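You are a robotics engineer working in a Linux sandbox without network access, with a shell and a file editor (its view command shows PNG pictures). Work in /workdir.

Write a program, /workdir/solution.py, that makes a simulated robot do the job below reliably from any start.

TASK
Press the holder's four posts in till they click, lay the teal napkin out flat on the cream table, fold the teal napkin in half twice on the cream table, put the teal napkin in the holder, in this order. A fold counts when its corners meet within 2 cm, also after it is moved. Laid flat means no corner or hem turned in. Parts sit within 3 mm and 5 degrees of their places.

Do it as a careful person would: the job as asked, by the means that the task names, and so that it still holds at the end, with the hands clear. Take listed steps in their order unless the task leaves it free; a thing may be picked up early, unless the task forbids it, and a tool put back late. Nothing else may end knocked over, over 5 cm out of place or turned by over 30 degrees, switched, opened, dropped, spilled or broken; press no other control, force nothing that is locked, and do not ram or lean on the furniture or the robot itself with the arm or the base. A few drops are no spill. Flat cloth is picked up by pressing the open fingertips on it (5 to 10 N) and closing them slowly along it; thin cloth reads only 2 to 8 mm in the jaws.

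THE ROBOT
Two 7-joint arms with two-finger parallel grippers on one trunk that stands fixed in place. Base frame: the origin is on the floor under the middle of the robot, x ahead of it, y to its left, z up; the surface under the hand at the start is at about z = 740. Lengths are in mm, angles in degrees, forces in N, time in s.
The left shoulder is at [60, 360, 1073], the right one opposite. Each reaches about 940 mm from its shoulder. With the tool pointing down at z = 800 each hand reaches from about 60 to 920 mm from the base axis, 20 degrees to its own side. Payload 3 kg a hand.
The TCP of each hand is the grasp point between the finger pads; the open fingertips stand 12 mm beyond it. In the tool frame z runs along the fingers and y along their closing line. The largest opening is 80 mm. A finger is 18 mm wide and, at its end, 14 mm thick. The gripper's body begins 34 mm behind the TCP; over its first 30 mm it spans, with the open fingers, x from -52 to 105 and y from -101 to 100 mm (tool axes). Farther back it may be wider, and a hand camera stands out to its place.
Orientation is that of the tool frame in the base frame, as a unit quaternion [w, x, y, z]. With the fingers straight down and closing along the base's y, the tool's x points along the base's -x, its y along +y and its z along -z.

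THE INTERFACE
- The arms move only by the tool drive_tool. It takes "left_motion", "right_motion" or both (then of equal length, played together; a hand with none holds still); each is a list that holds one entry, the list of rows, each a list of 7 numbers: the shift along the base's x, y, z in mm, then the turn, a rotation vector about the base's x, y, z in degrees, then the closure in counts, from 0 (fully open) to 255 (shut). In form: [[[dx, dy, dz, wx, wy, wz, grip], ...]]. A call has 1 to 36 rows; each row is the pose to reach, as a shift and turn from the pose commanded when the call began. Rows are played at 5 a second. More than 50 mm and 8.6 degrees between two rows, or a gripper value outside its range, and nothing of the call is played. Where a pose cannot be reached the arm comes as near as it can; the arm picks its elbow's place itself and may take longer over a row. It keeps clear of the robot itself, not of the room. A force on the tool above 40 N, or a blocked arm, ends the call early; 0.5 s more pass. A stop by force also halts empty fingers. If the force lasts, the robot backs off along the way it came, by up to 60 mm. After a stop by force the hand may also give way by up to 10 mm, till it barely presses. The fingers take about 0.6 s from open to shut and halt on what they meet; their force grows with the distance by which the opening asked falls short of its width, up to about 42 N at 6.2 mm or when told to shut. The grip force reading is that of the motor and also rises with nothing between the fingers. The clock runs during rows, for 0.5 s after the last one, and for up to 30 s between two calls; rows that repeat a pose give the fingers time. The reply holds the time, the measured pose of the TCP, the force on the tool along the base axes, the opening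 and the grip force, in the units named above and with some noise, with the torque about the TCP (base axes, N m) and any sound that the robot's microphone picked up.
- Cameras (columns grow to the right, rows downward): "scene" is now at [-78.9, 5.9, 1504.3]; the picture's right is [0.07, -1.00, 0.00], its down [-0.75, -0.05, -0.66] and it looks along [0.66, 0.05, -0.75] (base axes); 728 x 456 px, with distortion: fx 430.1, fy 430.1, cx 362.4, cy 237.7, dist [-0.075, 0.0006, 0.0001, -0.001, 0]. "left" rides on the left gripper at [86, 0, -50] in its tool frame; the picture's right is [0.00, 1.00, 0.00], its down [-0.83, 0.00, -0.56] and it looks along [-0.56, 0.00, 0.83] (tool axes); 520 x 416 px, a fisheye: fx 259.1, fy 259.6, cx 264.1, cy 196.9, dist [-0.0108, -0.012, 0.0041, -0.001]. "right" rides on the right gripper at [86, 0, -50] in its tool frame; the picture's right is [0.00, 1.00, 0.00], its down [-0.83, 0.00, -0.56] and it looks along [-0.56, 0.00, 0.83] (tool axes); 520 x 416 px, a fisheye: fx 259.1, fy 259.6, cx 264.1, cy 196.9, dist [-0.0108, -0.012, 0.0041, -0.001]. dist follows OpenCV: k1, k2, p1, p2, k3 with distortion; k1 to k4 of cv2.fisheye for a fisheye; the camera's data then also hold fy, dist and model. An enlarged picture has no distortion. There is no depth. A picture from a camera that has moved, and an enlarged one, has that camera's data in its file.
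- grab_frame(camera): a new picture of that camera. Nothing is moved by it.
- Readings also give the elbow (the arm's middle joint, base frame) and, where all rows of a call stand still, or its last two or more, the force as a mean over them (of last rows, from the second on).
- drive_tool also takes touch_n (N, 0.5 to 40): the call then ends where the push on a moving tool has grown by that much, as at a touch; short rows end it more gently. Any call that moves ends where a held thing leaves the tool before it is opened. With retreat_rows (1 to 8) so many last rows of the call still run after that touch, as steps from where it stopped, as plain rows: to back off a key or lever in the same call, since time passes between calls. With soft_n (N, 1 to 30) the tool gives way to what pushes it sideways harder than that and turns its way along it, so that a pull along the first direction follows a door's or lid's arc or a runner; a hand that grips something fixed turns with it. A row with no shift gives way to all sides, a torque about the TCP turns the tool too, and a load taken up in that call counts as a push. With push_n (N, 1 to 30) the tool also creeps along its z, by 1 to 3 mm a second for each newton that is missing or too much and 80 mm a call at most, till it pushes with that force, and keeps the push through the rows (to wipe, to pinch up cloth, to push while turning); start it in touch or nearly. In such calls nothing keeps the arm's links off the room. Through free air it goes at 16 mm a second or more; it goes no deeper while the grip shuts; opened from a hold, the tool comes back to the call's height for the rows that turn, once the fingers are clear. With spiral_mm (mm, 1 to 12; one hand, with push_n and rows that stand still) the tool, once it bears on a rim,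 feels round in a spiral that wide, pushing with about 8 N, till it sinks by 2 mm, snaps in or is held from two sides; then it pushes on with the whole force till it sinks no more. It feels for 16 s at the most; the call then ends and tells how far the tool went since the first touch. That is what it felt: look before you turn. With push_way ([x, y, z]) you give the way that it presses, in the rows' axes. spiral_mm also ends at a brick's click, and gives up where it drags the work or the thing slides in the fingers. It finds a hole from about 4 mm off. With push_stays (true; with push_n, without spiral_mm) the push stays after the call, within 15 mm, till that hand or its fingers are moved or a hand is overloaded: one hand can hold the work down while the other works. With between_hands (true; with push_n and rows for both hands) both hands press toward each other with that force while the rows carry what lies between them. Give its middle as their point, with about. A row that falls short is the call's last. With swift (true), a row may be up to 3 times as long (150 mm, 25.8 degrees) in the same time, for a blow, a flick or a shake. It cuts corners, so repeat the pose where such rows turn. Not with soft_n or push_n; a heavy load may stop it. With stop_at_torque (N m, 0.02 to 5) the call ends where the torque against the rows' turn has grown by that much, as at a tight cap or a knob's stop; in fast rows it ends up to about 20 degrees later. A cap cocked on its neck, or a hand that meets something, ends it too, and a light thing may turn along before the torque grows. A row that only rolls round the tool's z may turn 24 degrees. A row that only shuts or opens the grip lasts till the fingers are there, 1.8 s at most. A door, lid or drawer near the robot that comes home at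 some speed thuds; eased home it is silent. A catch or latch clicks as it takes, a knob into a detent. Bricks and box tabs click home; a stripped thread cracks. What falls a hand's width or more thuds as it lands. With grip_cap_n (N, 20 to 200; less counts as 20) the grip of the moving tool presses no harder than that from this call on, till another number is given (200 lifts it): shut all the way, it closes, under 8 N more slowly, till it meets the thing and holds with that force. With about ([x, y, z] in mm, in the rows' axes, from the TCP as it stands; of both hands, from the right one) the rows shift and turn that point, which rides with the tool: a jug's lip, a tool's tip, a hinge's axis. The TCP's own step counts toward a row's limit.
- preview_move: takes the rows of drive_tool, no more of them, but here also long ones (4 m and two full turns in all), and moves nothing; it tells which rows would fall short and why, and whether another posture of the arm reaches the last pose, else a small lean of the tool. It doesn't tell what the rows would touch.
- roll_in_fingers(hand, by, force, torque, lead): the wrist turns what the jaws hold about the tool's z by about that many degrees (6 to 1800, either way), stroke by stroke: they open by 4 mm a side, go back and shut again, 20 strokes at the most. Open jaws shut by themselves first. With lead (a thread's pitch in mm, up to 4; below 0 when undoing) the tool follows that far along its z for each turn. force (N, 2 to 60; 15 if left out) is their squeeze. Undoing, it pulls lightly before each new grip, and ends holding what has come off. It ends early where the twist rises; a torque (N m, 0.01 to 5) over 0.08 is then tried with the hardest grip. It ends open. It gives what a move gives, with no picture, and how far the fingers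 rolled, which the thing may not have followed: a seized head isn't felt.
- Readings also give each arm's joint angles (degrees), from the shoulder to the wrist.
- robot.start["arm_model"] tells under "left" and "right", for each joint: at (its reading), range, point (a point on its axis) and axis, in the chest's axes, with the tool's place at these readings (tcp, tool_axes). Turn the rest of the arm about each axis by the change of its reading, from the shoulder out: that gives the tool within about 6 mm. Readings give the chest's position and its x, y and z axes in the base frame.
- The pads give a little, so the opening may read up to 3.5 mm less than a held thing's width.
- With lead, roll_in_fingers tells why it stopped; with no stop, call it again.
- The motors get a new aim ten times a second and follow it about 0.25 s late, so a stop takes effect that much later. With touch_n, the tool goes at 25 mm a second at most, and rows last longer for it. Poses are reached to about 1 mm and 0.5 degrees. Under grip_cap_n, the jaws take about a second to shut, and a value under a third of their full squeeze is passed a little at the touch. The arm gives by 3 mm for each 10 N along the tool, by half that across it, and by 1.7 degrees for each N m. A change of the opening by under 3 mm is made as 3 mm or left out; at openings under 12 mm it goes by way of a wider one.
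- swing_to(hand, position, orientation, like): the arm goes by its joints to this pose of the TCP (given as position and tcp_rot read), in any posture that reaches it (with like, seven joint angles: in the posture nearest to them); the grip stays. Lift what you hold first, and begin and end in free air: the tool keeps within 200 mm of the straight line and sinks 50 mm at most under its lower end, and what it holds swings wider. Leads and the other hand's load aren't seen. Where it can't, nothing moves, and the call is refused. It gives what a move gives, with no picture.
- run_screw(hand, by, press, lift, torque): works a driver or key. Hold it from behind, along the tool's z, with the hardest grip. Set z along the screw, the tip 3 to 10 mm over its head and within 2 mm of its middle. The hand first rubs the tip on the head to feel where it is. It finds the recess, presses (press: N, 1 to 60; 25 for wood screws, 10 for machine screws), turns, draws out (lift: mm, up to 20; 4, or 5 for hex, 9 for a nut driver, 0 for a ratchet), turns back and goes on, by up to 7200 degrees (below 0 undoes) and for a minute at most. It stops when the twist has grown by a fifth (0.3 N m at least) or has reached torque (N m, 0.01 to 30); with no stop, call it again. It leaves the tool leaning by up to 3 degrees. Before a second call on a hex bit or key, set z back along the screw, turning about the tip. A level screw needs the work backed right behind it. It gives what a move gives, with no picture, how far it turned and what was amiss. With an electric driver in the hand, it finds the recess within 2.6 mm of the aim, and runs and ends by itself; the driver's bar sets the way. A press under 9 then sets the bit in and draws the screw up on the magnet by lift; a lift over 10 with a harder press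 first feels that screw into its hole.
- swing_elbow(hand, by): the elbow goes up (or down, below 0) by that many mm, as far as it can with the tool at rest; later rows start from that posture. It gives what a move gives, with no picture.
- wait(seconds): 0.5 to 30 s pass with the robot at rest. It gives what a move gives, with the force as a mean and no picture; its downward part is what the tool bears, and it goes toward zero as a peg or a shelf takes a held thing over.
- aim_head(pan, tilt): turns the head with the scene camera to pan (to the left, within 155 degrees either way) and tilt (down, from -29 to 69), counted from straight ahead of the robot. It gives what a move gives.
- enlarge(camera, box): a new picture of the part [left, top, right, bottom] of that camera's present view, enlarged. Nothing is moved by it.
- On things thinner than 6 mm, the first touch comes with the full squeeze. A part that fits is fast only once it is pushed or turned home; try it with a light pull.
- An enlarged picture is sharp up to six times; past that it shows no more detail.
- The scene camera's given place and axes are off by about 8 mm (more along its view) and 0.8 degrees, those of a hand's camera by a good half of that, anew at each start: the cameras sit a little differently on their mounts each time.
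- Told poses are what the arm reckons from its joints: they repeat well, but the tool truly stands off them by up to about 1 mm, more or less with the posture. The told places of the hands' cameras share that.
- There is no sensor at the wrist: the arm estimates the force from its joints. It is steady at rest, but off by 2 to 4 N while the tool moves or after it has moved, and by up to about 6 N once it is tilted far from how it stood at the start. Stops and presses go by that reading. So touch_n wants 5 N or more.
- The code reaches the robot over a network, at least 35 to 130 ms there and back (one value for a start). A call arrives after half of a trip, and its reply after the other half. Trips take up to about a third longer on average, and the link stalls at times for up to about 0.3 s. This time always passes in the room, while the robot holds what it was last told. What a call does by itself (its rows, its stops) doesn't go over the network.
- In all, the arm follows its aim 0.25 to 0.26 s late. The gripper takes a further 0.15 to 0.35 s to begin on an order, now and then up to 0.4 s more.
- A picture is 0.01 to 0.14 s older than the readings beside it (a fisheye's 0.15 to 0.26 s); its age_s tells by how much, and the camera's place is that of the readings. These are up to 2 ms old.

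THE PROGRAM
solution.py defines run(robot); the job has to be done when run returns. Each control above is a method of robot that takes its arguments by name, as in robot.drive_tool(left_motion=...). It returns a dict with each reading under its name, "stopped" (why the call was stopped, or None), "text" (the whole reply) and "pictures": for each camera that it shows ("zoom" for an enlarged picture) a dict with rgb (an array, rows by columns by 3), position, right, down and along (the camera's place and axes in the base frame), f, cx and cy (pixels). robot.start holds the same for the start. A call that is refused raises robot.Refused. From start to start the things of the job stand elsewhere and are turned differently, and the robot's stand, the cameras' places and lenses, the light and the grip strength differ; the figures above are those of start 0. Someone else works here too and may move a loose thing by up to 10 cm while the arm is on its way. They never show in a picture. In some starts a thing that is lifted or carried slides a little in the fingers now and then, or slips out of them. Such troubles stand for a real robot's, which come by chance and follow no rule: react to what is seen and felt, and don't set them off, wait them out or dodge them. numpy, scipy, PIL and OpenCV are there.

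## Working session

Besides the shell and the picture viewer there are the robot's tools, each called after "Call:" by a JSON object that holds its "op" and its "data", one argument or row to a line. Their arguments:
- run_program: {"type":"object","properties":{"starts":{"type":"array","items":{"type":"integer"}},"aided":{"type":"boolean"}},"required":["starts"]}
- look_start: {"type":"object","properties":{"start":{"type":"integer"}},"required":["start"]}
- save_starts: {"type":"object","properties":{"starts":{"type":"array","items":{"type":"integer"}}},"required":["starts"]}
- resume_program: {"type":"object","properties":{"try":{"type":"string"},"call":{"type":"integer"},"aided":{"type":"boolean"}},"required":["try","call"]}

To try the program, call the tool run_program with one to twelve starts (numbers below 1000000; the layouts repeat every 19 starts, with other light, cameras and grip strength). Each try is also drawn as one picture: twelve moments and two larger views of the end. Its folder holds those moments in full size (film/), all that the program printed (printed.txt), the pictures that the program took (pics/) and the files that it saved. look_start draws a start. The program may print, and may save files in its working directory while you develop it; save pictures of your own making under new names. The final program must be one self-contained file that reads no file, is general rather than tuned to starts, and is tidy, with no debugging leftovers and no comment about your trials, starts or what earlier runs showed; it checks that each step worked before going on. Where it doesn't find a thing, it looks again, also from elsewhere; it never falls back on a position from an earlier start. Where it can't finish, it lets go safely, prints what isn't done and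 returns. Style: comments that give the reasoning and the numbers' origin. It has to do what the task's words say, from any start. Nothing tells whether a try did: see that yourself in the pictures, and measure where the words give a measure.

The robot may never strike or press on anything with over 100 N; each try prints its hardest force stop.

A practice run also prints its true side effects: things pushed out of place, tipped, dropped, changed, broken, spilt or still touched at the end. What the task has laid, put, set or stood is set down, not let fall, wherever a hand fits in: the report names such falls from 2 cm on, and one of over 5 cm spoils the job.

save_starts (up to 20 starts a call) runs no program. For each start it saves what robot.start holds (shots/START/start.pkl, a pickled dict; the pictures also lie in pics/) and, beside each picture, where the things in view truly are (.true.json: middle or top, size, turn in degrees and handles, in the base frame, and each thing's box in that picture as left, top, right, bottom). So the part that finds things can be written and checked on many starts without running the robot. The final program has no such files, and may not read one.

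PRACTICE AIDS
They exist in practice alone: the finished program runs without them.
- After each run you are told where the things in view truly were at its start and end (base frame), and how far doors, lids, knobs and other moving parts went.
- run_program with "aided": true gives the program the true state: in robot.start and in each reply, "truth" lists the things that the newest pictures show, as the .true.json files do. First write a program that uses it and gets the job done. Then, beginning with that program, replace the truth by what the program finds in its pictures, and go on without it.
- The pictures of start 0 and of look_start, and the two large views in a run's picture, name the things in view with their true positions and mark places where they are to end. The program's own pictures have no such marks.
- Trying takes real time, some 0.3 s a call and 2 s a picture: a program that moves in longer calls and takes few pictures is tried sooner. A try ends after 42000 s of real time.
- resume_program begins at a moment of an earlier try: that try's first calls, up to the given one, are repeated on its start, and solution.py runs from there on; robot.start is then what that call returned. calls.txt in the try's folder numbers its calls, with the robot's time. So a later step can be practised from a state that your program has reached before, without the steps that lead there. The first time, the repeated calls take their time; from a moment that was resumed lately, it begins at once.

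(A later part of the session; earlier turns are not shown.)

```bash
cd /workdir; sed -i "s/'g_main'/'g_napkin'/" /tmp/ed.py; cat > /tmp/corn.py <<'E'
import sys,pickle,cv2,numpy as np,glob
sys.path.insert(0,'/workdir/src')
from dev import load_mod
m=load_mod()
def full(v,cream,o):
    ch=m.Chart(o.box[:2],260.,1.0); g=ch.grid(742); t=v.sample(g,m.tints(v,cream,1.0))[...,0]
    whole=ch.mask(o.points); gap=m.ndimage.distance_transform_edt(~whole)*ch.step
    ring=(gap>16)&(gap<30)&m.seen(v,g)
    mask=((t-np.median(t[ring])<-0.035)&(gap<16))|whole
    mask=cv2.morphologyEx(mask.astype(np.uint8),cv2.MORPH_OPEN,np.ones((3,3),np.uint8))
    c=max(cv2.findContours(mask,cv2.RETR_EXTERNAL,cv2.CHAIN_APPROX_NONE)[0],key=cv2.contourArea)
    return ch.places(c[:,0])
def blunt(P,box):
    out=[]
    mid,sides,ang=cv2.minAreaRect(P.astype(np.float32))
    for c in cv2.boxPoints((mid,sides,ang)):
        own=(P-c); u=m.heading(ang); w=m.left_of(u)
        u=u*np.sign((np.array(mid)-c)@u); w=w*np.sign((np.array(mid)-c)@w)
        a,b=own@u,own@w
        # hems: from 35 to 110 from the corner
        s1=(a>40)&(a<110)&(b<a); s2=(b>40)&(b<110)&(a<b)
        if s1.sum()<10 or s2.sum()<10: out.append((c,99,99)); continue
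        k1=np.polyfit(a[s1],b[s1],1); k2=np.polyfit(b[s2],a[s2],1)
        x=np.linalg.solve([[-k1[0],1],[1,-k2[0]]],[k1[1],k2[1]])
        out.append((c,(a+b).min()/2**.5-x.sum()/2**.5,(a+b).min()/2**.5))
    return out,sides,cv2.contourArea(P.astype(np.float32))
for f in sorted(glob.glob('runs/04[36]_start*/seen.pkl')):
  for i,d in enumerate(d for d in pickle.load(open(f,'rb')) if d['camera']=='scene'):
    if not d['truth'] or d['truth']['lies_open']<0.93: continue
    v=m.View(d['picture'],d['mount']); o=m.Outline(v,d['cream'],d['table'])
    P=full(v,d['cream'],o); B,sides,area=blunt(P,o.box)
    C=np.array(d['truth']['own_corners']); Q=v.on_level(v.project(C),742)
    s=''
    for k in range(4):
        c,b,e=min(B,key=lambda x:m.dist(x[0],Q[k]))
        dep=cv2.pointPolygonTest(P.astype(np.float32),tuple(map(float,Q[k])),True)
        s+=f" |{dep:3.0f} z{C[k,2]-740:2.0f} b{b:3.0f} e{e:3.0f}"
    print(f.split('/')[1].replace('_start',':'),i,d['truth']['lies_open'],np.round(sides).astype(int),round(area/372**2,3),s)
E
python /tmp/corn.py
```

```text
043:10 6 0.95 [371 379] 0.95  | -2 z 7 b -0 e 17 | -6 z 1 b  4 e 14 | -8 z 1 b  6 e 10 | 11 z 1 b 13 e 23
043:10 7 0.97 [372 378] 0.97  | -3 z 7 b  3 e  6 | -7 z 1 b -1 e 29 | -6 z 1 b  5 e  8 | 11 z 1 b 14 e 18
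043:10 8 0.96 [374 375] 0.972  | 14 z 1 b 11 e 20 | -6 z 1 b  0 e 11 | -7 z 1 b  6 e  7 | 11 z 1 b 13 e 19
043:10 9 0.97 [373 376] 0.973  | -2 z 1 b  5 e  9 | -8 z 1 b -1 e 16 | -6 z 1 b  5 e  7 | 12 z 1 b 12 e 18
043:10 10 0.95 [381 372] 0.958  | -3 z 1 b  4 e 17 | -7 z 1 b  5 e  3 | -6 z 1 b  1 e 18 | 13 z 1 b 14 e 17
043:2 6 0.94 [374 369] 0.945  |  2 z 2 b  8 e 12 |  4 z 1 b  4 e 35 | -1 z 1 b  6 e  9 | -5 z 4 b  1 e 16
043:2 7 0.93 [371 372] 0.928  | -5 z 1 b  7 e 12 | -0 z 1 b  6 e 22 | -2 z 1 b-11 e 12 | -7 z 8 b  7 e 21
043:2 8 0.93 [369 370] 0.936  | 14 z 2 b 13 e 33 | -1 z 1 b 18 e 25 | -0 z13 b  4 e  9 | -8 z 6 b  7 e 12
043:2 9 0.95 [372 375] 0.954  | -2 z 1 b  5 e 14 | -1 z 1 b 18 e 22 |  0 z 1 b -4 e 13 | -7 z 6 b 10 e 17
043:2 12 0.93 [373 368] 0.943  | -3 z 3 b 10 e 14 |  4 z 9 b  9 e 22 | -4 z 1 b  5 e 10 | 34 z 1 b -0 e 35
043:3 3 0.95 [369 377] 0.954  | -3 z 2 b  7 e 14 | 17 z 4 b 14 e 35 | -6 z 1 b  2 e  8 | 16 z 1 b 20 e 24
043:3 5 0.93 [371 377] 0.931  | -3 z 1 b 15 e 19 | 23 z 1 b  1 e 37 |  3 z 1 b -0 e 29 | 17 z 1 b 18 e 30
043:3 6 0.93 [372 369] 0.929  | 18 z 1 b 15 e 44 |  8 z 1 b  9 e 22 | -4 z 1 b  5 e  5 | 15 z 1 b 23 e 31
043:3 7 0.95 [370 375] 0.948  | -4 z 7 b  6 e 11 | 19 z 1 b -2 e 45 | -5 z 1 b  4 e  5 | 18 z 1 b 24 e 28
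043:3 9 0.98 [373 378] 0.977  | -5 z12 b 11 e 13 |  7 z 1 b 10 e 20 | -7 z 1 b  3 e  6 | 17 z 1 b 18 e 29
043:3 10 0.97 [380 373] 0.972  | -7 z 1 b  7 e 16 |  4 z 1 b  7 e 22 | -4 z 1 b  5 e  8 | 23 z 1 b 21 e 29
043:3 11 0.97 [380 373] 0.974  | -5 z 3 b  5 e 12 |  3 z 1 b  7 e 20 | -4 z 1 b  5 e 10 | 24 z 1 b 22 e 28
043:3 12 0.97 [382 373] 0.974  | -7 z 1 b  4 e 16 |  2 z 1 b  9 e 22 | -4 z 1 b  4 e  9 | 24 z 1 b 23 e 28
043:4 3 0.96 [384 372] 0.975  | -5 z 1 b  3 e 12 | -2 z 2 b  3 e 16 | -1 z 1 b 14 e 21 | -5 z 8 b 10 e 11
043:4 4 0.98 [379 371] 0.984  | -7 z 1 b  5 e  9 | -1 z 3 b  3 e  6 | -2 z 1 b 11 e 12 | -6 z 1 b  7 e 12
043:4 5 0.95 [373 382] 0.948  | -6 z 1 b  3 e 21 | -1 z 2 b  7 e  4 | -3 z 1 b  9 e 23 | -6 z 2 b  9 e  4
043:5 3 0.95 [376 372] 0.958  | -5 z 1 b  6 e 15 | -1 z 4 b 11 e  5 | -2 z 1 b  5 e  9 | -1 z 1 b  4 e 31
043:5 4 0.97 [370 387] 0.968  | -9 z 1 b  2 e 20 | -1 z 1 b  6 e 21 | -2 z 1 b  4 e  6 | -7 z 1 b  0 e  7
043:5 5 0.98 [380 371] 0.978  | -8 z 1 b  5 e  9 | -1 z 1 b  5 e  8 | -3 z 1 b  4 e  8 | -2 z 1 b  9 e 25
043:5 6 0.98 [371 388] 0.98  | -8 z 1 b  6 e 20 | -1 z 1 b  7 e 21 | -2 z 1 b  4 e  5 | -6 z 1 b  3 e  8
043:5 7 0.98 [371 382] 0.981  | -8 z 1 b  8 e 10 | -1 z 1 b  5 e  9 | -2 z 1 b  3 e  9 | -1 z 1 b 10 e 27
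043:5 8 0.99 [370 387] 0.98  | -8 z 1 b  8 e 19 | -2 z 1 b  6 e 21 | -2 z 2 b  4 e  5 | -6 z 1 b  4 e  8
043:5 9 0.99 [380 372] 0.981  | -8 z 1 b  7 e  9 | -1 z 1 b  5 e 10 | -2 z 1 b  4 e  7 |  0 z 1 b 10 e 25
043:5 10 0.99 [371 387] 0.982  | -9 z 1 b  8 e 20 | -1 z 1 b  6 e 19 | -2 z 1 b  4 e  5 | -6 z 1 b  5 e  9
043:5 11 0.98 [381 372] 0.98  | -8 z 1 b  7 e 10 | -1 z 1 b  5 e  9 | -2 z 1 b  4 e  8 |  0 z 1 b  9 e 26
043:5 12 0.99 [387 370] 0.981  | -8 z 1 b  7 e 18 | -2 z 1 b  5 e 20 | -3 z 1 b  5 e  5 | -6 z 1 b  5 e  7
043:6 5 0.95 [374 377] 0.954  |  0 z 1 b 13 e 15 | -4 z 2 b  3 e 28 | -3 z 1 b  5 e 21 | -4 z 1 b  8 e 19
043:6 6 0.95 [371 382] 0.945  |  9 z 1 b  9 e 28 | -4 z 7 b  5 e 11 | -5 z 1 b  6 e 18 | -6 z 1 b 12 e 30
043:6 7 0.99 [371 381] 0.981  | -4 z 1 b 15 e 12 | -4 z 1 b  3 e 11 | -4 z 1 b  4 e 10 | -4 z 7 b -3 e  6
043:6 8 0.99 [371 381] 0.981  | -3 z 1 b 13 e 11 | -4 z 1 b  3 e 11 | -4 z 1 b  4 e 10 | -5 z 7 b -2 e  7
043:7 3 0.95 [375 372] 0.948  | -7 z 8 b  4 e 16 |  5 z 1 b  5 e 44 | -4 z 1 b  2 e 17 | -5 z 2 b 15 e 14
043:7 4 0.95 [370 379] 0.953  | -6 z 3 b  4 e 19 |  6 z 1 b 12 e 19 | -5 z 1 b  4 e  9 | -7 z 1 b 10 e 21
043:7 5 0.97 [372 375] 0.97  | -6 z 4 b  4 e  6 |  7 z 1 b 15 e 28 | -4 z 1 b  4 e 10 | -6 z 2 b 10 e  8
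043:7 6 0.97 [370 385] 0.966  | -6 z 4 b  5 e 17 |  9 z 1 b 14 e 16 | -4 z 1 b  4 e  6 | -6 z 1 b  9 e 25
043:7 7 0.99 [376 372] 0.975  | -6 z 3 b  4 e  8 |  9 z 1 b  9 e 22 | -5 z 1 b  4 e  8 | -5 z 2 b 10 e  9
043:7 8 0.94 [371 382] 0.94  | -5 z 3 b  4 e 18 |  8 z 1 b 16 e 13 | -4 z 1 b  1 e 21 | -6 z 3 b 14 e  8
046:7 0 0.99 [376 372] 0.976  | -6 z 3 b  5 e  7 |  8 z 1 b  9 e 22 | -5 z 1 b  4 e  8 | -5 z 2 b 10 e  9
```

```bash
cd /workdir; cat > /tmp/corn2.py <<'E'
exec(open('/tmp/corn.py').read().split("for f in sorted")[0])
out=[]
for a in sys.argv[1:]:
    run,i=a.split(':'); d=[d for d in pickle.load(open(f'runs/{run}/seen.pkl','rb')) if d['camera']=='scene'][int(i)]
    v=m.View(d['picture'],d['mount']); o=m.Outline(v,d['cream'],d['table']); P=full(v,d['cream'],o)
    C=np.array(d['truth']['own_corners']); Q=v.on_level(v.project(C),742)
    ch=m.Chart(o.box[:2],215.,0.9); rgb=np.clip(255*(v.sample(ch.grid(742))[...,::-1]/255.)**.7,0,255).astype(np.uint8)
    for p in P[::4]: cv2.circle(rgb,tuple(int(x) for x in ch.cells(p)),0,(255,0,255),-1)
    for k,q in enumerate(Q): x=tuple(int(x) for x in ch.cells(q)); cv2.circle(rgb,x,3,(0,0,255),1); cv2.putText(rgb,str(k),(x[0]+4,x[1]+4),0,.4,(0,0,255),1)
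    cv2.putText(rgb,a,(3,12),0,.45,(0,0,0),1); out.append(rgb)
while len(out)%2: out.append(out[0]*0)
cv2.imwrite('v/a.png',np.vstack([np.hstack(out[k:k+2]) for k in range(0,len(out),2)]))
E
python /tmp/corn2.py 043_start5:9 043_start6:7 043_start7:7 043_start10:9
```

```text
(no output)
```

View /workdir/v/a.png

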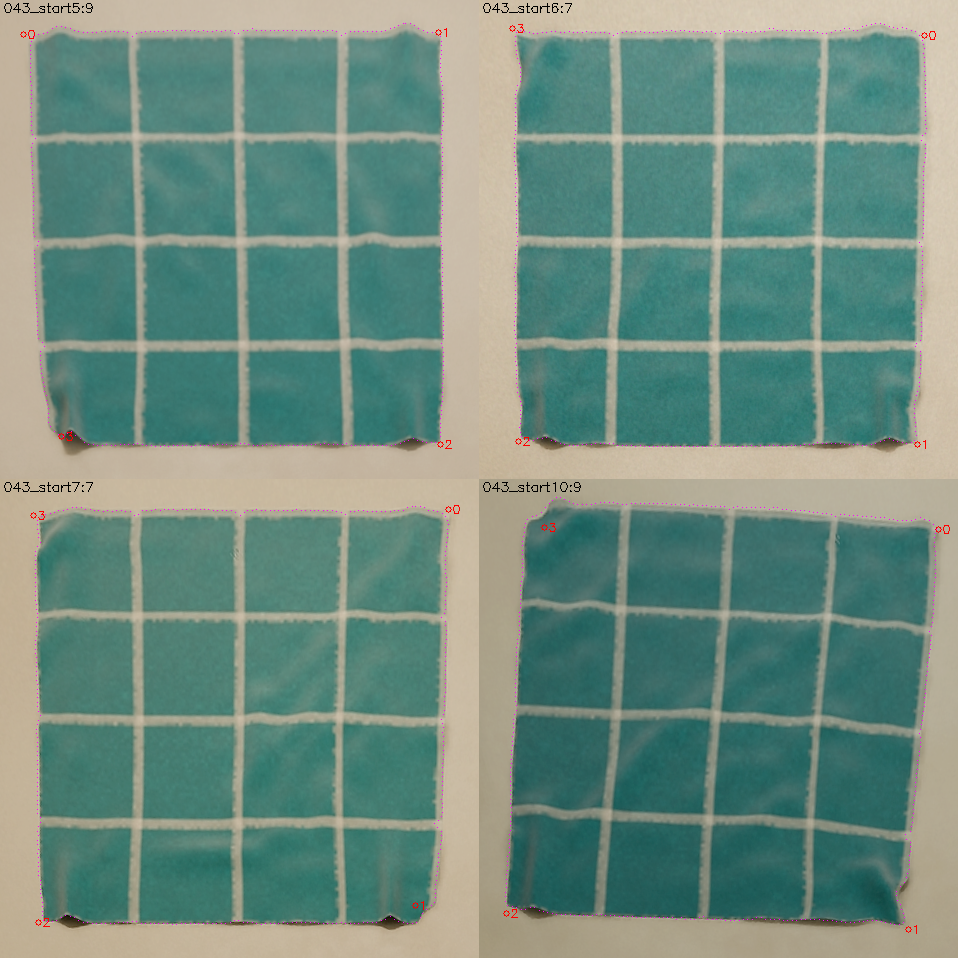

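```bash
cd /workdir; cat > /tmp/corn3.py <<'E'
exec(open('/tmp/corn.py').read().split("for f in sorted")[0])
out=[]
for f in sorted(glob.glob('runs/043_start*/seen.pkl')):
  for i,d in enumerate(pickle.load(open(f,'rb'))):
    if d['tag']!='hover' or not d['truth'] or d['truth']['lies_open']<0.95: continue
    v=m.View(d['picture'],d['mount']); C=np.array(d['truth']['own_corners'])
    k=np.argmin(np.linalg.norm(C[:,:2]-v.eye[:2],axis=1))
    if m.dist(C[k,:2],v.eye[:2])>150 or k%2==0 or not m.seen(v,C[k]): continue
    out_=m.unit(C[k,:2]-C[:,:2].mean(0))
    ch=m.Chart(C[k,:2]-12*out_,45.,0.7); rgb=np.clip(255*(v.sample(ch.grid(742))[...,::-1]/255.)**.7,0,255).astype(np.uint8)
    q=v.on_level(v.project(C[k:k+1]),742)[0]; cv2.circle(rgb,tuple(int(x) for x in ch.cells(q)),2,(0,0,255),1)
    cv2.putText(rgb,f"{f.split('start')[1].split('/')[0]}:{i} c{k}",(3,12),0,.4,(0,0,255),1); out.append(rgb)
print(len(out),d['truth'])
out=out[:32]
while len(out)%8: out.append(out[0]*0)
cv2.imwrite('v/a.png',np.vstack([np.hstack(out[k:k+8]) for k in range(0,len(out),8)]))
E
python /tmp/corn3.py
```

```text
27 {'name': 'teal napkin', 'centre': [450.0, 154.0, 750.0], 'corners': [[459.0, 45.0, 752.0], [526.0, 58.0, 751.0], [487.0, 244.0, 741.0], [348.0, 212.0, 742.0]], 'top_z': 787.0, 'own_corners': [[436.0, 256.0, 741.0], [383.0, 214.0, 754.0], [425.0, 194.0, 741.0], [413.0, 237.0, 741.0]], 'lies_open': 0.19}
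```

View /workdir/v/a.png

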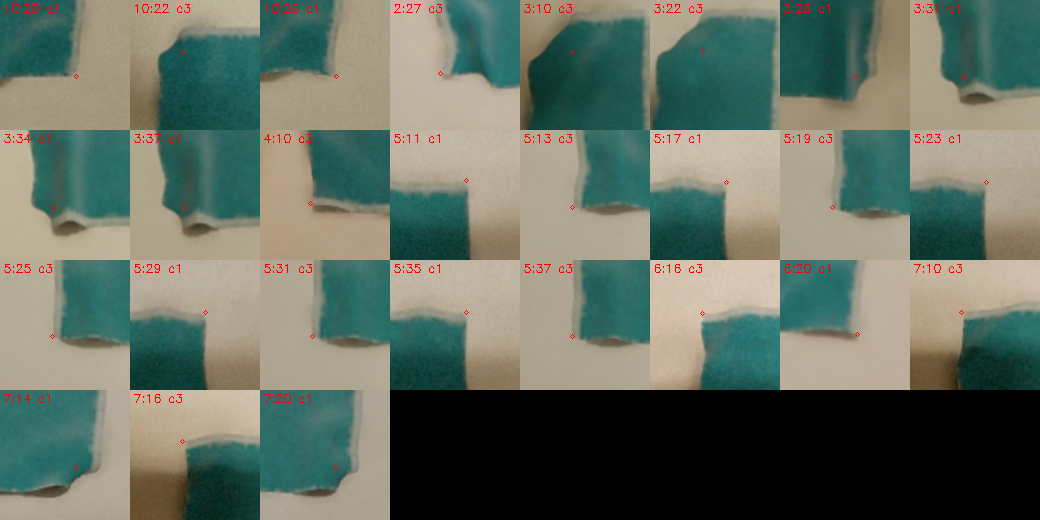

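```bash
cd /workdir; cat > /tmp/corn4.py <<'E'
exec(open('/tmp/corn.py').read().split("for f in sorted")[0])
def measure(v,cream,place,out):
    s=np.arange(-45,45.1,0.5); G=place+s[:,None,None]*out+s[None,:,None]*m.left_of(out); G=np.dstack([G,np.full(G.shape[:2],742.)])
    if not m.seen(v,G[60:120:10,40:140:10]).all(): return None
    t=v.sample(G,m.tints(v,cream,0.7))[...,0]*m.seen(v,G)
    teal=t<min(-0.15,0.45*np.median(t[t<-0.15])); gap=m.ndimage.distance_transform_edt(~teal)*.5
    ring=(gap>16)&(gap<30)&m.seen(v,G)
    fullm=m.ndimage.binary_opening((t-np.median(t[ring])<-0.04)&(gap<14),iterations=3)
    r=[]
    for M in (teal,fullm):
        w=M.sum(1)*.5; top=np.flatnonzero(w>1).max(); r+=[w[top-12],w[top-20]]
    return r
R={'scene':[],'hand':[]}
for f in sorted(glob.glob('runs/04[36]_start*/seen.pkl')+glob.glob('runs/0[23]*_start9/seen.pkl')):
  for i,d in enumerate(pickle.load(open(f,'rb'))):
    if not d['truth'] or d['truth']['lies_open']<0.95 or 'table' not in d: continue
    v=m.View(d['picture'],d['mount']); C=np.array(d['truth']['own_corners']); Q=v.on_level(v.project(C),742)
    for k in range(4):
        if d['camera']!='scene' and (m.dist(C[k,:2],v.eye[:2])>150 or d['tag']!='hover'): continue
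        out=m.unit(C[k,:2]-C[k-2,:2]); r=measure(v,d['cream'],Q[k],out)
        if r is None: continue
        t=m.teal_in(v,d['cream'],np.array([[m.at(Q[k]+5*m.heading(a),742) for a in range(0,360,30)]]))
        R['scene' if d['camera']=='scene' else 'hand'].append((t.mean()>0.7,*r,f.split('/')[1].replace('_start',':')+f':{i}c{k}'))
for cam,L in R.items():
    for tuck in (False,True):
        A=np.array([l[1:5] for l in L if l[0]==tuck]); print(cam,tuck,len(A)); print(np.percentile(A,[0,10,50,75,90,100],axis=0).T)
    print('  worst true',[(l[5],l[1]) for l in sorted((l for l in L if not l[0]),key=lambda l:-l[1])[:8]])
    print('  worst tuck',[(l[5],l[1]) for l in sorted((l for l in L if l[0]),key=lambda l:l[1])[:6]])
E
python /tmp/corn4.py
```

```text
scene False 138
[[ 0.  11.  16.  20.5 29.6 39.5]
 [ 0.  17.  24.  31.2 35.  60.5]
 [13.5 15.5 20.8 25.4 34.4 42.5]
 [19.  22.  29.  34.5 41.  48.5]]
scene True 22
[[14.  24.2 36.  43.  52.5 62.5]
 [26.  30.7 45.5 58.4 60.9 71. ]
 [19.  28.3 38.  50.1 59.  62. ]
 [31.5 39.1 51.2 62.4 65.5 71. ]]
  worst true [('043:4:9c2', np.float64(39.5)), ('043:4:12c2', np.float64(37.5)), ('043:4:13c2', np.float64(35.5)), ('043:5:36c1', np.float64(35.0)), ('043:5:18c1', np.float64(34.5)), ('043:5:24c1', np.float64(34.0)), ('043:5:30c1', np.float64(34.0)), ('043:7:18c0', np.float64(31.5))]
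  worst tuck [('043:10:24c3', np.float64(14.0)), ('043:10:24c0', np.float64(17.0)), ('043:3:27c1', np.float64(24.0)), ('043:3:21c1', np.float64(26.0)), ('043:7:18c1', np.float64(27.5)), ('043:7:12c1', np.float64(29.0))]
hand False 49
[[11.  12.5 16.  17.5 19.5 24. ]
 [17.  20.  25.  28.  30.  39.5]
 [14.  16.  20.  22.5 24.  27. ]
 [20.  23.  28.5 31.  34.  44. ]]
hand True 9
[[20.5 22.1 29.  31.5 54.4 56. ]
 [25.5 25.9 33.  36.  59.5 63.5]
 [30.  30.4 35.  41.5 59.1 59.5]
 [35.5 37.5 42.5 49.  66.7 67.5]]
  worst true [('043:3:29c0', np.float64(24.0)), ('043:5:22c0', np.float64(20.0)), ('043:5:28c0', np.float64(20.0)), ('043:5:34c0', np.float64(20.0)), ('043:10:20c1', np.float64(19.5)), ('043:3:23c0', np.float64(19.5)), ('043:6:17c0', np.float64(19.0)), ('043:6:19c2', np.float64(18.5))]
  worst tuck [('043:3:28c1', np.float64(20.5)), ('043:3:37c1', np.float64(22.5)), ('043:3:31c1', np.float64(23.0)), ('043:3:34c1', np.float64(23.0)), ('043:7:20c1', np.float64(29.0)), ('043:7:14c1', np.float64(30.5))]
```

```bash
cd /workdir; cat > /tmp/cells.py <<'E'
exec(open('/tmp/corn.py').read().split("for f in sorted")[0])
rows=[]
for f in sorted(glob.glob('runs/04[36]_start*/seen.pkl')):
  for i,d in enumerate(d for d in pickle.load(open(f,'rb')) if d['camera']=='scene'):
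    if not d['truth'] or d['truth']['lies_open']<0.88: continue
    v=m.View(d['picture'],d['mount']); o=m.Outline(v,d['cream'],d['table'])
    lab,n=m.ndimage.label(m.ndimage.binary_erosion(o.teal&o.mask)); A=np.sort(np.bincount(lab.ravel())[1:])[::-1]*(1.5/84)**2; A=A[A>0.2]
    rows.append((d['truth']['lies_open'],f.split('/')[1].replace('_start',':')[4:]+f':{i}',len(A),np.round(A[-3:]*100).astype(int),round(np.median(A),2),round(o.fill,2),round(o.area/363**2,2)))
for r in sorted(rows,key=lambda r:r[0]): print(*r,end=' ; ')
E
python /tmp/cells.py
```

```text
0.89 3:2 16 [79 71 54] 0.89 0.92 0.91 ; 0.89 3:8 16 [66 60 59] 0.92 0.93 0.91 ; 0.9 3:4 16 [76 58 39] 0.9 0.93 0.92 ; 0.91 6:4 16 [77 77 32] 0.88 0.92 0.9 ; 0.92 10:5 16 [72 68 62] 0.88 0.95 0.92 ; 0.92 4:2 16 [81 49 48] 0.88 0.93 0.91 ; 0.92 7:2 16 [85 73 57] 0.89 0.94 0.92 ; 0.93 2:7 16 [81 73 49] 0.9 0.93 0.92 ; 0.93 2:8 16 [81 76 71] 0.89 0.95 0.93 ; 0.93 2:12 16 [84 83 61] 0.9 0.95 0.94 ; 0.93 3:5 16 [79 66 62] 0.91 0.92 0.93 ; 0.93 3:6 16 [75 75 58] 0.91 0.94 0.93 ; 0.94 2:6 16 [86 85 70] 0.89 0.95 0.94 ; 0.94 7:8 16 [83 82 81] 0.88 0.91 0.94 ; 0.95 10:6 16 [84 82 45] 0.9 0.93 0.94 ; 0.95 10:10 16 [84 84 80] 0.89 0.93 0.94 ; 0.95 2:9 16 [85 82 74] 0.91 0.94 0.95 ; 0.95 3:3 16 [84 84 65] 0.92 0.94 0.95 ; 0.95 3:7 16 [87 81 53] 0.91 0.94 0.94 ; 0.95 4:5 16 [85 83 81] 0.87 0.91 0.93 ; 0.95 5:3 16 [86 86 60] 0.91 0.95 0.95 ; 0.95 6:5 16 [87 75 65] 0.9 0.94 0.95 ; 0.95 6:6 17 [75 29 22] 0.9 0.92 0.94 ; 0.95 7:3 16 [86 81 54] 0.91 0.94 0.94 ; 0.95 7:4 16 [85 73 72] 0.92 0.94 0.95 ; 0.96 10:8 17 [75 51 23] 0.92 0.96 0.96 ; 0.96 4:3 16 [88 88 83] 0.9 0.94 0.96 ; 0.97 10:7 16 [86 83 52] 0.92 0.96 0.96 ; 0.97 10:9 16 [87 84 76] 0.92 0.96 0.96 ; 0.97 3:10 16 [84 84 78] 0.92 0.95 0.96 ; 0.97 3:11 16 [86 85 78] 0.92 0.95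 0.96 ; 0.97 3:12 16 [86 82 79] 0.92 0.95 0.96 ; 0.97 5:4 16 [87 74 64] 0.91 0.93 0.96 ; 0.97 7:5 16 [87 84 75] 0.92 0.96 0.97 ; 0.97 7:6 16 [89 83 68] 0.92 0.94 0.96 ; 0.98 3:9 16 [89 85 81] 0.93 0.96 0.97 ; 0.98 4:4 16 [89 88 85] 0.92 0.96 0.97 ; 0.98 5:5 16 [90 86 72] 0.92 0.96 0.97 ; 0.98 5:6 16 [90 75 74] 0.92 0.94 0.97 ; 0.98 5:7 16 [91 87 72] 0.92 0.96 0.97 ; 0.98 5:11 16 [91 86 72] 0.92 0.96 0.97 ; 0.99 5:8 16 [78 76 76] 0.91 0.94 0.97 ; 0.99 5:9 16 [92 87 74] 0.92 0.96 0.97 ; 0.99 5:10 16 [89 77 75] 0.92 0.94 0.97 ; 0.99 5:12 16 [90 78 77] 0.91 0.94 0.97 ; 0.99 6:7 16 [89 85 83] 0.93 0.97 0.97 ; 0.99 6:8 16 [89 86 83] 0.93 0.97 0.97 ; 0.99 7:7 16 [86 84 84] 0.93 0.97 0.97 ; 0.99 7:0 16 [86 84 84] 0.93 0.97 0.97 ; 
```

```bash
cd /workdir; python - <<'E'
exec(open('/tmp/ed.py').read())
sub(A,"int(round(255 * (1 - opening / FULL_OPEN)))]","int(np.clip(round(255 * (1 - opening / FULL_OPEN)), 0, 255))]")
E
cat > src/z17.py <<'E'
def run(robot):
    room=Room(robot); restore(room); rig=room.rig
    for splay,gap in ((0,150),(7,150),(13,150),(20,150),(0,175)):
        room.park(); s=f'splay {splay} gap {gap}: '
        for x,y,z,a in ((600,165,920,0),(640,165,800,0),(520,165,950,0),(430,165,950,0),(370,165,950,0),(460,140,950,20),(600,-20,950,0),(480,-140,950,0),(650,-140,850,0)):
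            l=left_of(heading(a))
            r=rig.go({h:Pose(at(np.array([x,y])+SIDE[h]*gap/2*l,z),a-SIDE[h]*90,-SIDE[h]*splay*l) for h in HANDS},speed=150)
            s+=f" {rig.now['left_elbow'][1]:.0f}/{rig.now['right_elbow'][1]:.0f}"+('!' if r['stopped'] else '')
        log(s)
    room.park()
E
python src/build.py z17.py state=043_start7
```

```text
2033 lines
```

Call:
{"op": "resume_program", "data": {
  "try": "043_start7",
  "call": 505,
  "aided": true
}}

```text
start 7: the program ran to its end; ended at 937 s after 60 calls; force stops 0; side effects: none; picture: runs/047_start7/film.png
truly, at the start (base frame, mm): napkin holder middle [490.0, -12.0, 749.0], turned 87.0 degrees; beech post middle [468.0, 519.0, 778.0], turned -102.0 degrees; beech post middle [517.0, 509.0, 778.0], turned -102.0 degrees; beech post middle [566.0, 498.0, 778.0], turned -102.0 degrees; beech post middle [614.0, 488.0, 778.0], turned -102.0 degrees; teal napkin middle [484.0, 291.0, 764.0], its own corners [[411.0, 277.0, 741.0], [541.0, 198.0, 746.0], [450.0, 296.0, 812.0], [418.0, 423.0, 741.0]], 18% lying open; cream table top [570.0, 120.0, 740.0], turned -90.0 degrees; holder top [490.0, -12.0, 758.0], turned 87.0 degrees; drilled block middle [541.0, 504.0, 749.0], turned -102.0 degrees
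truly, at the end (base frame, mm): napkin holder middle [485.0, -235.0, 749.0], turned 88.0 degrees; beech post middle [363.0, -230.0, 779.0], turned -92.0 degrees; beech post middle [490.0, -113.0, 779.0], turned -68.0 degrees; beech post middle [480.0, -357.0, 779.0], turned -127.0 degrees; beech post middle [607.0, -240.0, 779.0], turned -89.0 degrees; teal napkin middle [579.0, 180.0, 741.0], its own corners [[763.0, -9.0, 743.0], [408.0, 20.0, 741.0], [393.0, 360.0, 741.0], [759.0, 364.0, 742.0]], 99% lying open; cream table top [570.0, 120.0, 740.0], turned -90.0 degrees; holder top [485.0, -235.0, 758.0], turned 88.0 degrees; drink can ring pull middle [503.0, -523.0, 1024.0], turned to -0.0 degrees (shut 0.0, open 100.0); drink can middle [498.0, -520.0, 968.0], turned -120.0 degrees
truly, parts that move: drink can ring pull turns from 0 (shut) to 100 (open) degrees: -0 at the start, -0 to -0 on the way, -0 at the end
```

```bash
cd /workdir; grep splay runs/047*/log.txt
```

```text
splay 0 gap 150:  333/-226 323/-205 341/-246 349/-257 363/-266 340/-262 293/-305 263/-336 224/-330
splay 7 gap 150:  328/-237 310/-214 345/-254 363/-266 380/-273 352/-270 290/-312 263/-337 220/-333
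splay 13 gap 150:  328/-243 313/-221 346/-259 369/-270 387/-277 357/-274 289/-316 265/-337 225/-336
splay 20 gap 150:  329/-247 312/-226 349/-263 369/-272 386/-279 359/-276 291/-318 267/-339 225/-339
splay 0 gap 175:  328/-235 313/-212 344/-253 361/-264 377/-272 351/-267 289/-310 263/-338 220/-335
```

```bash
cd /workdir; sed -i 's/for splay,gap in .*/for splay,gap in ((0,146),(0,140),(7,140),(13,140),(7,128),(13,128),(20,128)):/' src/z17.py; python src/build.py z17.py state=043_start7
```

```text
2033 lines
```

Call:
{"op": "resume_program", "data": {
  "try": "043_start7",
  "call": 505
}}

```text
start 7: the program ran to its end; ended at 992 s after 84 calls; force stops 0; side effects: none; picture: runs/048_start7/film.png
truly, at the start (base frame, mm): napkin holder middle [490.0, -12.0, 749.0], turned 87.0 degrees; beech post middle [468.0, 519.0, 778.0], turned -102.0 degrees; beech post middle [517.0, 509.0, 778.0], turned -102.0 degrees; beech post middle [566.0, 498.0, 778.0], turned -102.0 degrees; beech post middle [614.0, 488.0, 778.0], turned -102.0 degrees; teal napkin middle [484.0, 291.0, 764.0], its own corners [[411.0, 277.0, 741.0], [541.0, 198.0, 746.0], [450.0, 296.0, 812.0], [418.0, 423.0, 741.0]], 18% lying open; cream table top [570.0, 120.0, 740.0], turned -90.0 degrees; holder top [490.0, -12.0, 758.0], turned 87.0 degrees; drilled block middle [541.0, 504.0, 749.0], turned -102.0 degrees
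truly, at the end (base frame, mm): napkin holder middle [485.0, -235.0, 749.0], turned 88.0 degrees; beech post middle [363.0, -230.0, 779.0], turned -92.0 degrees; beech post middle [490.0, -113.0, 779.0], turned -68.0 degrees; beech post middle [480.0, -357.0, 779.0], turned -127.0 degrees; beech post middle [607.0, -240.0, 779.0], turned -89.0 degrees; teal napkin middle [579.0, 180.0, 741.0], its own corners [[763.0, -9.0, 743.0], [408.0, 20.0, 741.0], [393.0, 360.0, 741.0], [759.0, 364.0, 742.0]], 99% lying open; cream table top [570.0, 120.0, 740.0], turned -90.0 degrees; holder top [485.0, -235.0, 758.0], turned 88.0 degrees; drink can ring pull middle [503.0, -523.0, 1024.0], turned to -0.0 degrees (shut 0.0, open 100.0); drink can middle [498.0, -520.0, 968.0], turned -120.0 degrees
truly, parts that move: drink can ring pull turns from 0 (shut) to 100 (open) degrees: -0 at the start, -0 to -0 on the way, -0 at the end
```

```bash
cd /workdir; grep "splay\|stop" runs/048*/log.txt | cut -c1-200
```

```text
splay 0 gap 146:  341/-225 337/-204 339/-245 340/-257 344/-265 329/-261 304/-305 270/-336 235/-329
splay 0 gap 140:  350/-227 352/-204 337/-245 323/-257 327/-264 335/-261 302/-306 268/-335 239/-331
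splay 7 gap 140:  327/-235 308/-213 344/-252 363/-264 382/-271 351/-268 287/-311 261/-336 221/-331
splay 13 gap 140:  327/-241 312/-219 345/-258 363/-268 385/-276 355/-273 289/-316 263/-336 224/-336
splay 7 gap 128:  325/-233 319/-210 341/-250 353/-261 367/-269 342/-266 294/-310 263/-335 227/-331
splay 13 gap 128:  325/-239 310/-216 344/-256 363/-266 380/-273 350/-270 289/-314 262/-335 220/-333
splay 20 gap 128:  327/-243 308/-223 347/-260 366/-269 383/-276 356/-272 288/-314 263/-338 220/-339
```

```bash
cd /workdir; grep -n "np.clip(round(255" src/a_core.py; ls runs | tail -3; mkdir -p bak/c5 && cp src/*.py bak/c5/; python - <<'E'
import pickle,glob,sys
sys.path.insert(0,'src')
for f in sorted(glob.glob('runs/043_start*/log.txt')):
    L=[l for l in open(f) if l.startswith(('lane','SEE s1','SEE s2','SEE s3','  centring'))]
    print(f[9:-8], *[l.strip()[:14]+' '+(l.split('|')[1].split('hems')[1].split(' z')[0] if '|' in l else l.strip()[14:50]) for l in L][:5], sep=' ; ')
E
```

```text
261:        return [*map(float, p - p0), *map(float, turn), int(np.clip(round(255 * (1 - opening / FULL_OPEN)), 0, 255))]
046_start7
047_start7
048_start7
start0
start1 ; lane 81 near 3 27 between -199 363
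start10 ; lane 84 near 3 31 between -196 314 ; centring ([np. float64(11.4), np.float64(1.8)], 'bo ; SEE s1 [578.    32 375 29 358 diag 386 347 ; SEE s1b [579.   37 374 41 358 diag 398 333 ; centring ([np. float64(15.4), np.float64(4.6)], 'bo
start11
start13
start2 ; lane 132 near  227 between -148 407
start3 ; lane 123 near  275 between -148 348
start4 ; lane 86 near 3 23 between -194 323 ; centring ([np. float64(-1.7), np.float64(-0.5)], 'b ; SEE s1 [584.    23 373 7 374 diag 381 367 ; SEE s1b [580.   33 373 15 376 diag 382 368 ; centring ([np. float64(-6.1), np.float64(-7.9)], 'b
start5 ; lane 74 near 2 75 between -196 299
start6 ; lane 134 near  327 between -146 416 ; centring ([np. float64(0.5), np.float64(1.0)], 'bor ; SEE s1 [567. 1  19 373 10 373 diag 383 363 ; SEE s1b [577.   9 371 6 375 diag 378 368 ; centring ([np. float64(2.1), np.float64(0.5)], 'bor
start7 ; lane 186 near  227 between -94 463 ; centring ([np. float64(-2.5), np.float64(-17.0)], ' ; SEE s1 [579. 1  40 355 17 374 diag 363 367 ; SEE s1b [578.   47 353 28 371 diag 368 359 ; centring ([np. float64(-6.0), np.float64(-3.5)], 'b
start8
```

```bash
cd /workdir; for s in 0 11 13; do echo "== $s"; cat runs/043_start$s/printed.txt | tail -2; src/lg.sh runs/043_start$s -9 230 "push\|peck"; done
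```

```text
== 0
trouble a post would not go in
 examine [ 597. -231. 0.] [((0.6638939524090302), True, ([ 598.9, -232.1, 180. ]), 740)] [([597, -232, 747], 90, -90), ([725, -94, 779], 0, 123), ([482, -69, 779], 0, -142), ([616, 39, 779], 0, -120)]
 stop: row 4 (right hand): the force on the tool passed its limit at 40 N (the readings are from after the {'right': <[ 621.3 -231.8 770.4] yaw 180>}
 lying grip right <[ 621.4 -232.1 753.5] yaw 180> <[ 621.3 -231.8 770.4] yaw 180> 31.9
 examine [ 595. -231. 0.] [((0.6656819753799552), True, ([ 598.9, -232.1, 180. ]), 740)] [([597, -232, 747], 90, -90), ([725, -94, 779], 0, 123), ([482, -69, 779], 0, -142), ([616, 39, 779], 0, -120)]
 lying grip right <[ 621.4 -232.1 753.5] yaw 180> <[ 622. -231.3 770.2] yaw 180> 32.2
 examine [ 597. -231. 0.] [((0.6573580194179922), True, ([ 598.9, -232.1, 180. ]), 740)] [([597, -232, 747], 90, -90), ([725, -94, 779], 0, 123), ([482, -69, 779], 0, -142), ([616, 39, 779], 0, -120)]
 lying grip right <[ 621.4 -232.1 753.5] yaw 180> <[ 621.6 -231.5 770.1] yaw 180> 32.2
 examine [ 597. -231. 0.] [((0.6610984760986038), True, ([ 598.9, -232.1, 540. ]), 740)] [([597, -232, 747], 90, -90), ([725, -94, 779], 0, 123), ([482, -69, 779], 0, -142), ([616, 39, 779], 0, -120)]
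 lying grip right <[ 621.4 -232.1 753.5] yaw 180> <[ 622.2 -231.6 770.6] yaw 180> 31.9
== 11
trouble a post would not go in
 lying grip left <[ 584.1 -102.6 771.5] yaw -90> <[ 584.2 -103. 777.7] yaw -90> 32
 examine [ 599. -125. 90.] [((0.6612320537251898), True, ([ 583.6, -123.2, 631. ]), 758)] [([608, 372, 778], 0, -101), ([657, 362, 778], 0, -101), ([584, -123, 765], 90, -178), ([679, -91, 779], 0, -125)]
 lying grip left <[ 583.2 -100.7 771.5] yaw -89> <[ 583.6 -101.4 777.7] yaw -89> 32
 examine [ 599. -127. 90.] [((0.6610873916761035), True, ([ 583.1, -124.1, 272. ]), 758)] [([608, 372, 778], 0, -101), ([657, 362, 778], 0, -101), ([584, -123, 765], 90, -178), ([679, -91, 779], 0, -125)]
 lying grip left <[ 582.3 -101.6 771.5] yaw -88> <[ 582.4 -102.9 776.7] yaw -88> 32
 examine [ 599. -127. 90.] [((0.6698762820054962), True, ([ 583.6, -123.1, 272. ]), 758)] [([608, 372, 778], 0, -101), ([657, 362, 778], 0, -101), ([584, -123, 765], 90, -178), ([679, -91, 779], 0, -125)]
 lying grip left <[ 582.8 -100.6 771.5] yaw -88> <[ 582.5 -100.9 777.6] yaw -87> 32
 examine [ 599. -127. 90.] [((0.6591860673628737), True, ([ 583.6, -123.1, 272. ]), 758)] [([608, 372, 778], 0, -101), ([657, 362, 778], 0, -101), ([584, -123, 765], 90, -178), ([679, -91, 779], 0, -125)]
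 lying grip left <[ 582.8 -100.6 771.5] yaw -88> <[583.2 -99.7 778.1] yaw -88> 32
== 13
trouble a post is missing
 aim left [ 576. -160.] [-0.4 0.2] False [([577, -162, 817], 0, -124)] <[ 576.1 -160.9 843.9] yaw -45>
 heard snap 76.7
 grip left <[698. 340.4 785. ] yaw 10> w 13.9 t 91
 seat offset [-0.3 0.2]
 grip right <[503. -75.8 782. ] yaw 33> w 13.8 t 125
 aim right [ 809.7 -228.2] [ 0.5 -0. ] True [([810, -228, 837], 0, -157)] <[ 809.5 -228. 843.6] yaw 99>
 heard snap 166.8
 grip left <[650.8 330.3 785. ] yaw 11> w 1.7 t 190.8
 grip left <[503.5 277.1 785. ] yaw 16> w 0 t 213.1
```

```bash
cd /workdir; ls runs/043_start13/pics | head -40 | tr '\n' ' '; python - <<'E'
import cv2,glob,numpy as np
fs=sorted(glob.glob('/workdir/runs/043_start13/pics/*.png')); 
sc=[f for f in fs if 'scene' in f]; le=[f for f in fs if 'left' in f]
pick=[sc[0],sc[-1],le[-6],le[-4],le[-2],le[-1]]
ims=[cv2.resize(cv2.imread(f),(360,260)) for f in pick]
ims=[np.clip(255*(i/255.)**.75,0,255).astype(np.uint8) for i in ims]
cv2.imwrite('/workdir/v/a.png',np.vstack([np.hstack(ims[:3]),np.hstack(ims[3:])])); print([f[-14:] for f in pick])
E
grep -n "post \[\|block \[" runs/043_start13/log.txt | tail -12
```

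```text
000_left.json 000_left.png 000_right.json 000_right.png 000_scene.json 000_scene.png 004_scene.json 004_scene.png 005_zoom.json 005_zoom.png 008_left.json 008_left.png 012_left.json 012_left.png 014_left.json 014_left.png 018_right.json 018_right.png 021_right.json 021_right.png 023_right.json 023_right.png 026_scene.json 026_scene.png 028_left.json 028_left.png 031_left.json 031_left.png 044_left.json 044_left.png 047_left.json 047_left.png 049_left.json 049_left.png 069_left.json 069_left.png 071_left.json 071_left.png 078_left.json 078_left.png ['/000_scene.png', '/157_scene.png', 's/159_left.png', 's/172_left.png', 's/176_left.png', 's/179_left.png']
12:   post [747.1 349.3] score [0.46, 0.79]
21:   block [675.1 336.1  10. ] [25 10 41  8]
22:   post [698.  340.4] score [0.77, 0.81]
26:   post [503.  -75.8] score [0.72, 0.75]
34:   block [673.9 336.3  11.1] [24 10 49  0]
35:   post [650.8 330.3] score [0.57, 0.6]
37:   block [515.3 270.   16.1] [25  3 25  5]
38:   post [503.5 277.1] score [0.45, 0.45]
40:   block [523.9 272.1  15.8] [25  5 23  0]
41:   post [470.8 264.9] score [0.1, 0.09]
42:   block [520.1 271.   16.5] [26  5 27  1]
43:   post [466.2 262.4] score [0.07, 0.05]
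```

View /workdir/v/a.png

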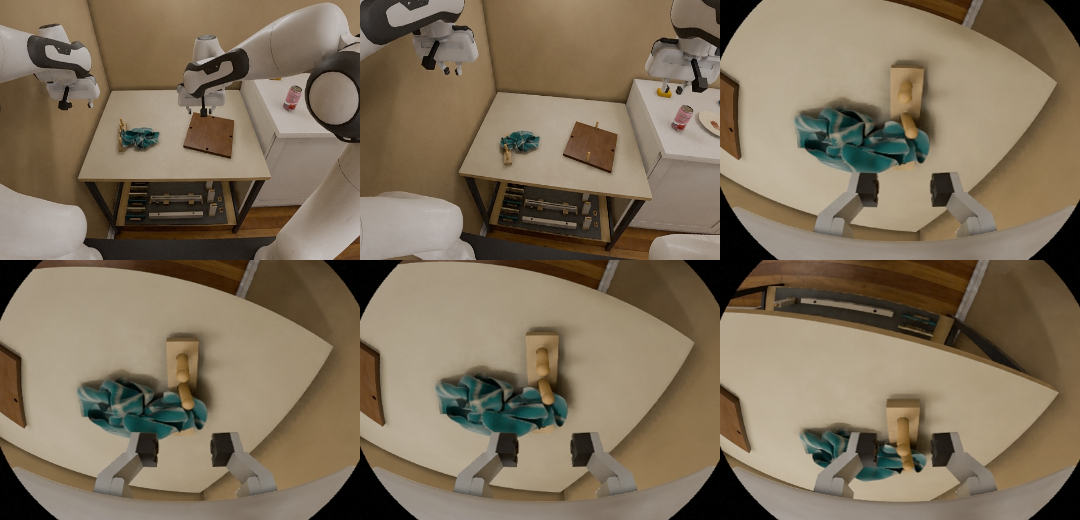

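```bash
cd /workdir; python - <<'E'
exec(open('/tmp/ed.py').read())
# ---- arm model: elbow and wrist bend
between(A,"def reaches(hand","# ---- Cameras",'''def elbow_of(hand, wrist):
    """The elbow stands in the arm's upright plane; a hand drawn in sends it back and outward."""
    arm = wrist - SHOULDER[hand]
    length = np.linalg.norm(arm)
    rise = math.asin(arm[2] / length) + math.acos((UPPER_ARM ** 2 + length ** 2 - FOREARM ** 2) / (2 * UPPER_ARM * length))
    return SHOULDER[hand] + UPPER_ARM * at(math.cos(rise) * unit(arm[:2]), math.sin(rise))


def reaches(hand, pose, spare=0.0):
    """Whether the arm gets there with its last joint in range and its elbow off the wall."""
    wrist, (low, high) = wrist_of(hand, pose), ROLL_RANGE[hand]
    return (ARM_MIN + spare <= dist(wrist, SHOULDER[hand]) <= ARM_MAX - spare
            and low <= pose.yaw - bearing(hand, pose.p) <= high
            and (hand == "right" or elbow_of(hand, wrist)[1] < ELBOW_MAX_Y))


def wrist_bend(hand, pose):
    """The angle between forearm and fingers at a pose within reach."""
    wrist = wrist_of(hand, pose)
    return math.degrees(math.acos(unit(wrist - elbow_of(hand, wrist)) @ pose.rot[:, 2]))


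''')
sub(A,'''def bearing(hand, p):''','''def dip(tilt):
    """How far under the TCP a tilted finger's lowest edge lies."""
    return TIP * math.cos(math.radians(tilt)) + FINGER[0] / 2 * math.sin(math.radians(abs(tilt)))


def bearing(hand, p):''')
sub(A,'''WRIST_BACK,''','''FINGER = (18.0, 14.0)               # a fingertip's width and thickness
WRIST_BACK,''')
between(F,"def dip(tilt)","class Hands","")
sub(F,'''FINGER = (18.0, 14.0)       # a fingertip's width and thickness\n''','')
# ---- room: clearance
sub(C,'''[0, -55, -200]], float)
''','''[0, -55, -200]], float)
HAND_BOXES = [((-40, -101, -100), (40, 101, -34)), ((-52, -30, -100), (110, 30, -34))]    # the same as two boxes
''')
sub(C,'''        self.home = None ''','''        self.in_block = []      # the block's seats that may hold a post
        self.home = None ''')
sub(C,'''    def pose_at(self''','''    def leeway(self, pose, jaws):
        """How far hand and fingers stay from the standing posts and from the holder's and the block's rims.

        These all rise from the table, so where a pose is clear, the way straight down to it is clear too.
        """
        posts = [*placed(HOLES, self.holder)[list(self.seated)], *placed(SEATS, self.block)[list(set(self.in_block))]]
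        balls = [(*post, z, BALL_RADIUS) for post in posts
                 for z in np.linspace(HOLDER_Z, POST_FOOT_Z + POST_LENGTH - BALL_RADIUS, 7)]
        # The rims count from 4 mm under their tops, so that fingers may stand on those.
        boxes = placed(rectangle(HOLDER_SIDE, HOLDER_SIDE), self.holder), placed(rectangle(*BLOCK_SIZE), self.block)
        rims = np.vstack([np.linspace(box, np.roll(box, 1, 0), 30).reshape(-1, 2) for box in boxes])
        balls = np.vstack(balls + [np.c_[rims, np.tile([HOLDER_Z - 4, 0.0], (len(rims), 1))]])
        own = (balls[:, :3] - pose.p) @ pose.rot
        span = np.array([FINGER[0] / 2, jaws / 2 + FINGER[1] + 1])
        return min(np.min(np.linalg.norm(own - np.clip(own, low, high), axis=1) - balls[:, 3])
                   for low, high in HAND_BOXES + [(at(-span, -34), at(span, TIP))])

    def clear(self, hand, pose, jaws):
        """Whether a hand may stand there: within reach, off the walls, and 3 mm off the rigid things."""
        return (reaches(hand, pose) and self.wall_gap(pose) > 0
                and (pose.p[2] > TRAVEL_Z or self.leeway(pose, jaws) > 3))

    def pose_at(self''')
sub(C,'''    def free_table(self, chart):
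        """The chart's cells of the table that the holder and the block leave free."""
        return (chart.mask(placed(rectangle(*TABLE_SIZE), self.table))
                & ~chart.mask(placed(rectangle(HOLDER_SIDE, HOLDER_SIDE), self.holder))
                & ~chart.mask(placed(rectangle(*BLOCK_SIZE), self.block)))
''','''    def open_spot(self, radius):
        """A place that both hands reach, with bare table for up to that radius round it."""
        chart = Chart(self.table, np.array([360.0, 510.0]), 5.0)
        bare = (chart.mask(placed(rectangle(*TABLE_SIZE), self.table))
                & ~chart.mask(placed(rectangle(HOLDER_SIDE, HOLDER_SIDE), self.holder))
                & ~chart.mask(placed(rectangle(*BLOCK_SIZE), self.block))
                & ~self.teal_on_table(self.look("scene"), "scene", chart))
        space, places = ndimage.distance_transform_edt(bare) * chart.step, chart.grid(0)[..., :2]
        for hand in HANDS:
            span = np.linalg.norm(places - SHOULDER[hand][:2], axis=-1)
            space[(span > 740) | (span < 430)] = 0
        score = np.minimum(space, radius) - 0.02 * np.linalg.norm(places - self.holder[:2], axis=-1)
        return places[np.unravel_index(score.argmax(), score.shape)]
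''')
between(D,"    def relay_spot","    def push_down","")
sub(D,"self.relay_spot()","self.room.open_spot(80.0)")
t=open(D).read().replace("self.in_block","self.room.in_block"); open(D,'w').write(t)
E
python - <<'E'
import sys; sys.path.insert(0,'/workdir/src')
from dev import load_mod; m=load_mod(); import re,glob,numpy as np
R=[]
for f in glob.glob('/workdir/runs/043*/log.txt'):
    for l in open(f):
        if 'ELBOW' in l:
            v=[float(x) for x in re.findall(r'-?\d+\.?\d*',l)]
            if abs(v[11])<6:
                p=m.Pose(v[3:6],v[6],v[7:9])
                try: R.append((v[1],round(m.elbow_of('left',m.wrist_of('left',p))[1]),v[3:9]))
                except Exception as e: pass
print(len(R)); [print(r) for r in R[::max(1,len(R)//12)]]
E
```

```text
6
(420.1, 416, [363.7, 254.5, 1176.0, -143.0, 10.8, -7.2])
(434.2, 415, [358.5, 258.3, 1175.7, -151.0, 12.7, -8.6])
(435.9, 416, [359.2, 260.1, 1114.3, -151.0, 12.8, -8.4])
(436.2, 416, [359.4, 259.7, 1114.1, -150.0, 12.7, -8.5])
(420.0, 414, [360.3, 261.9, 1130.6, -150.0, 12.7, -8.3])
(420.0, 414, [360.3, 262.1, 1130.7, -150.0, 12.7, -8.4])
```

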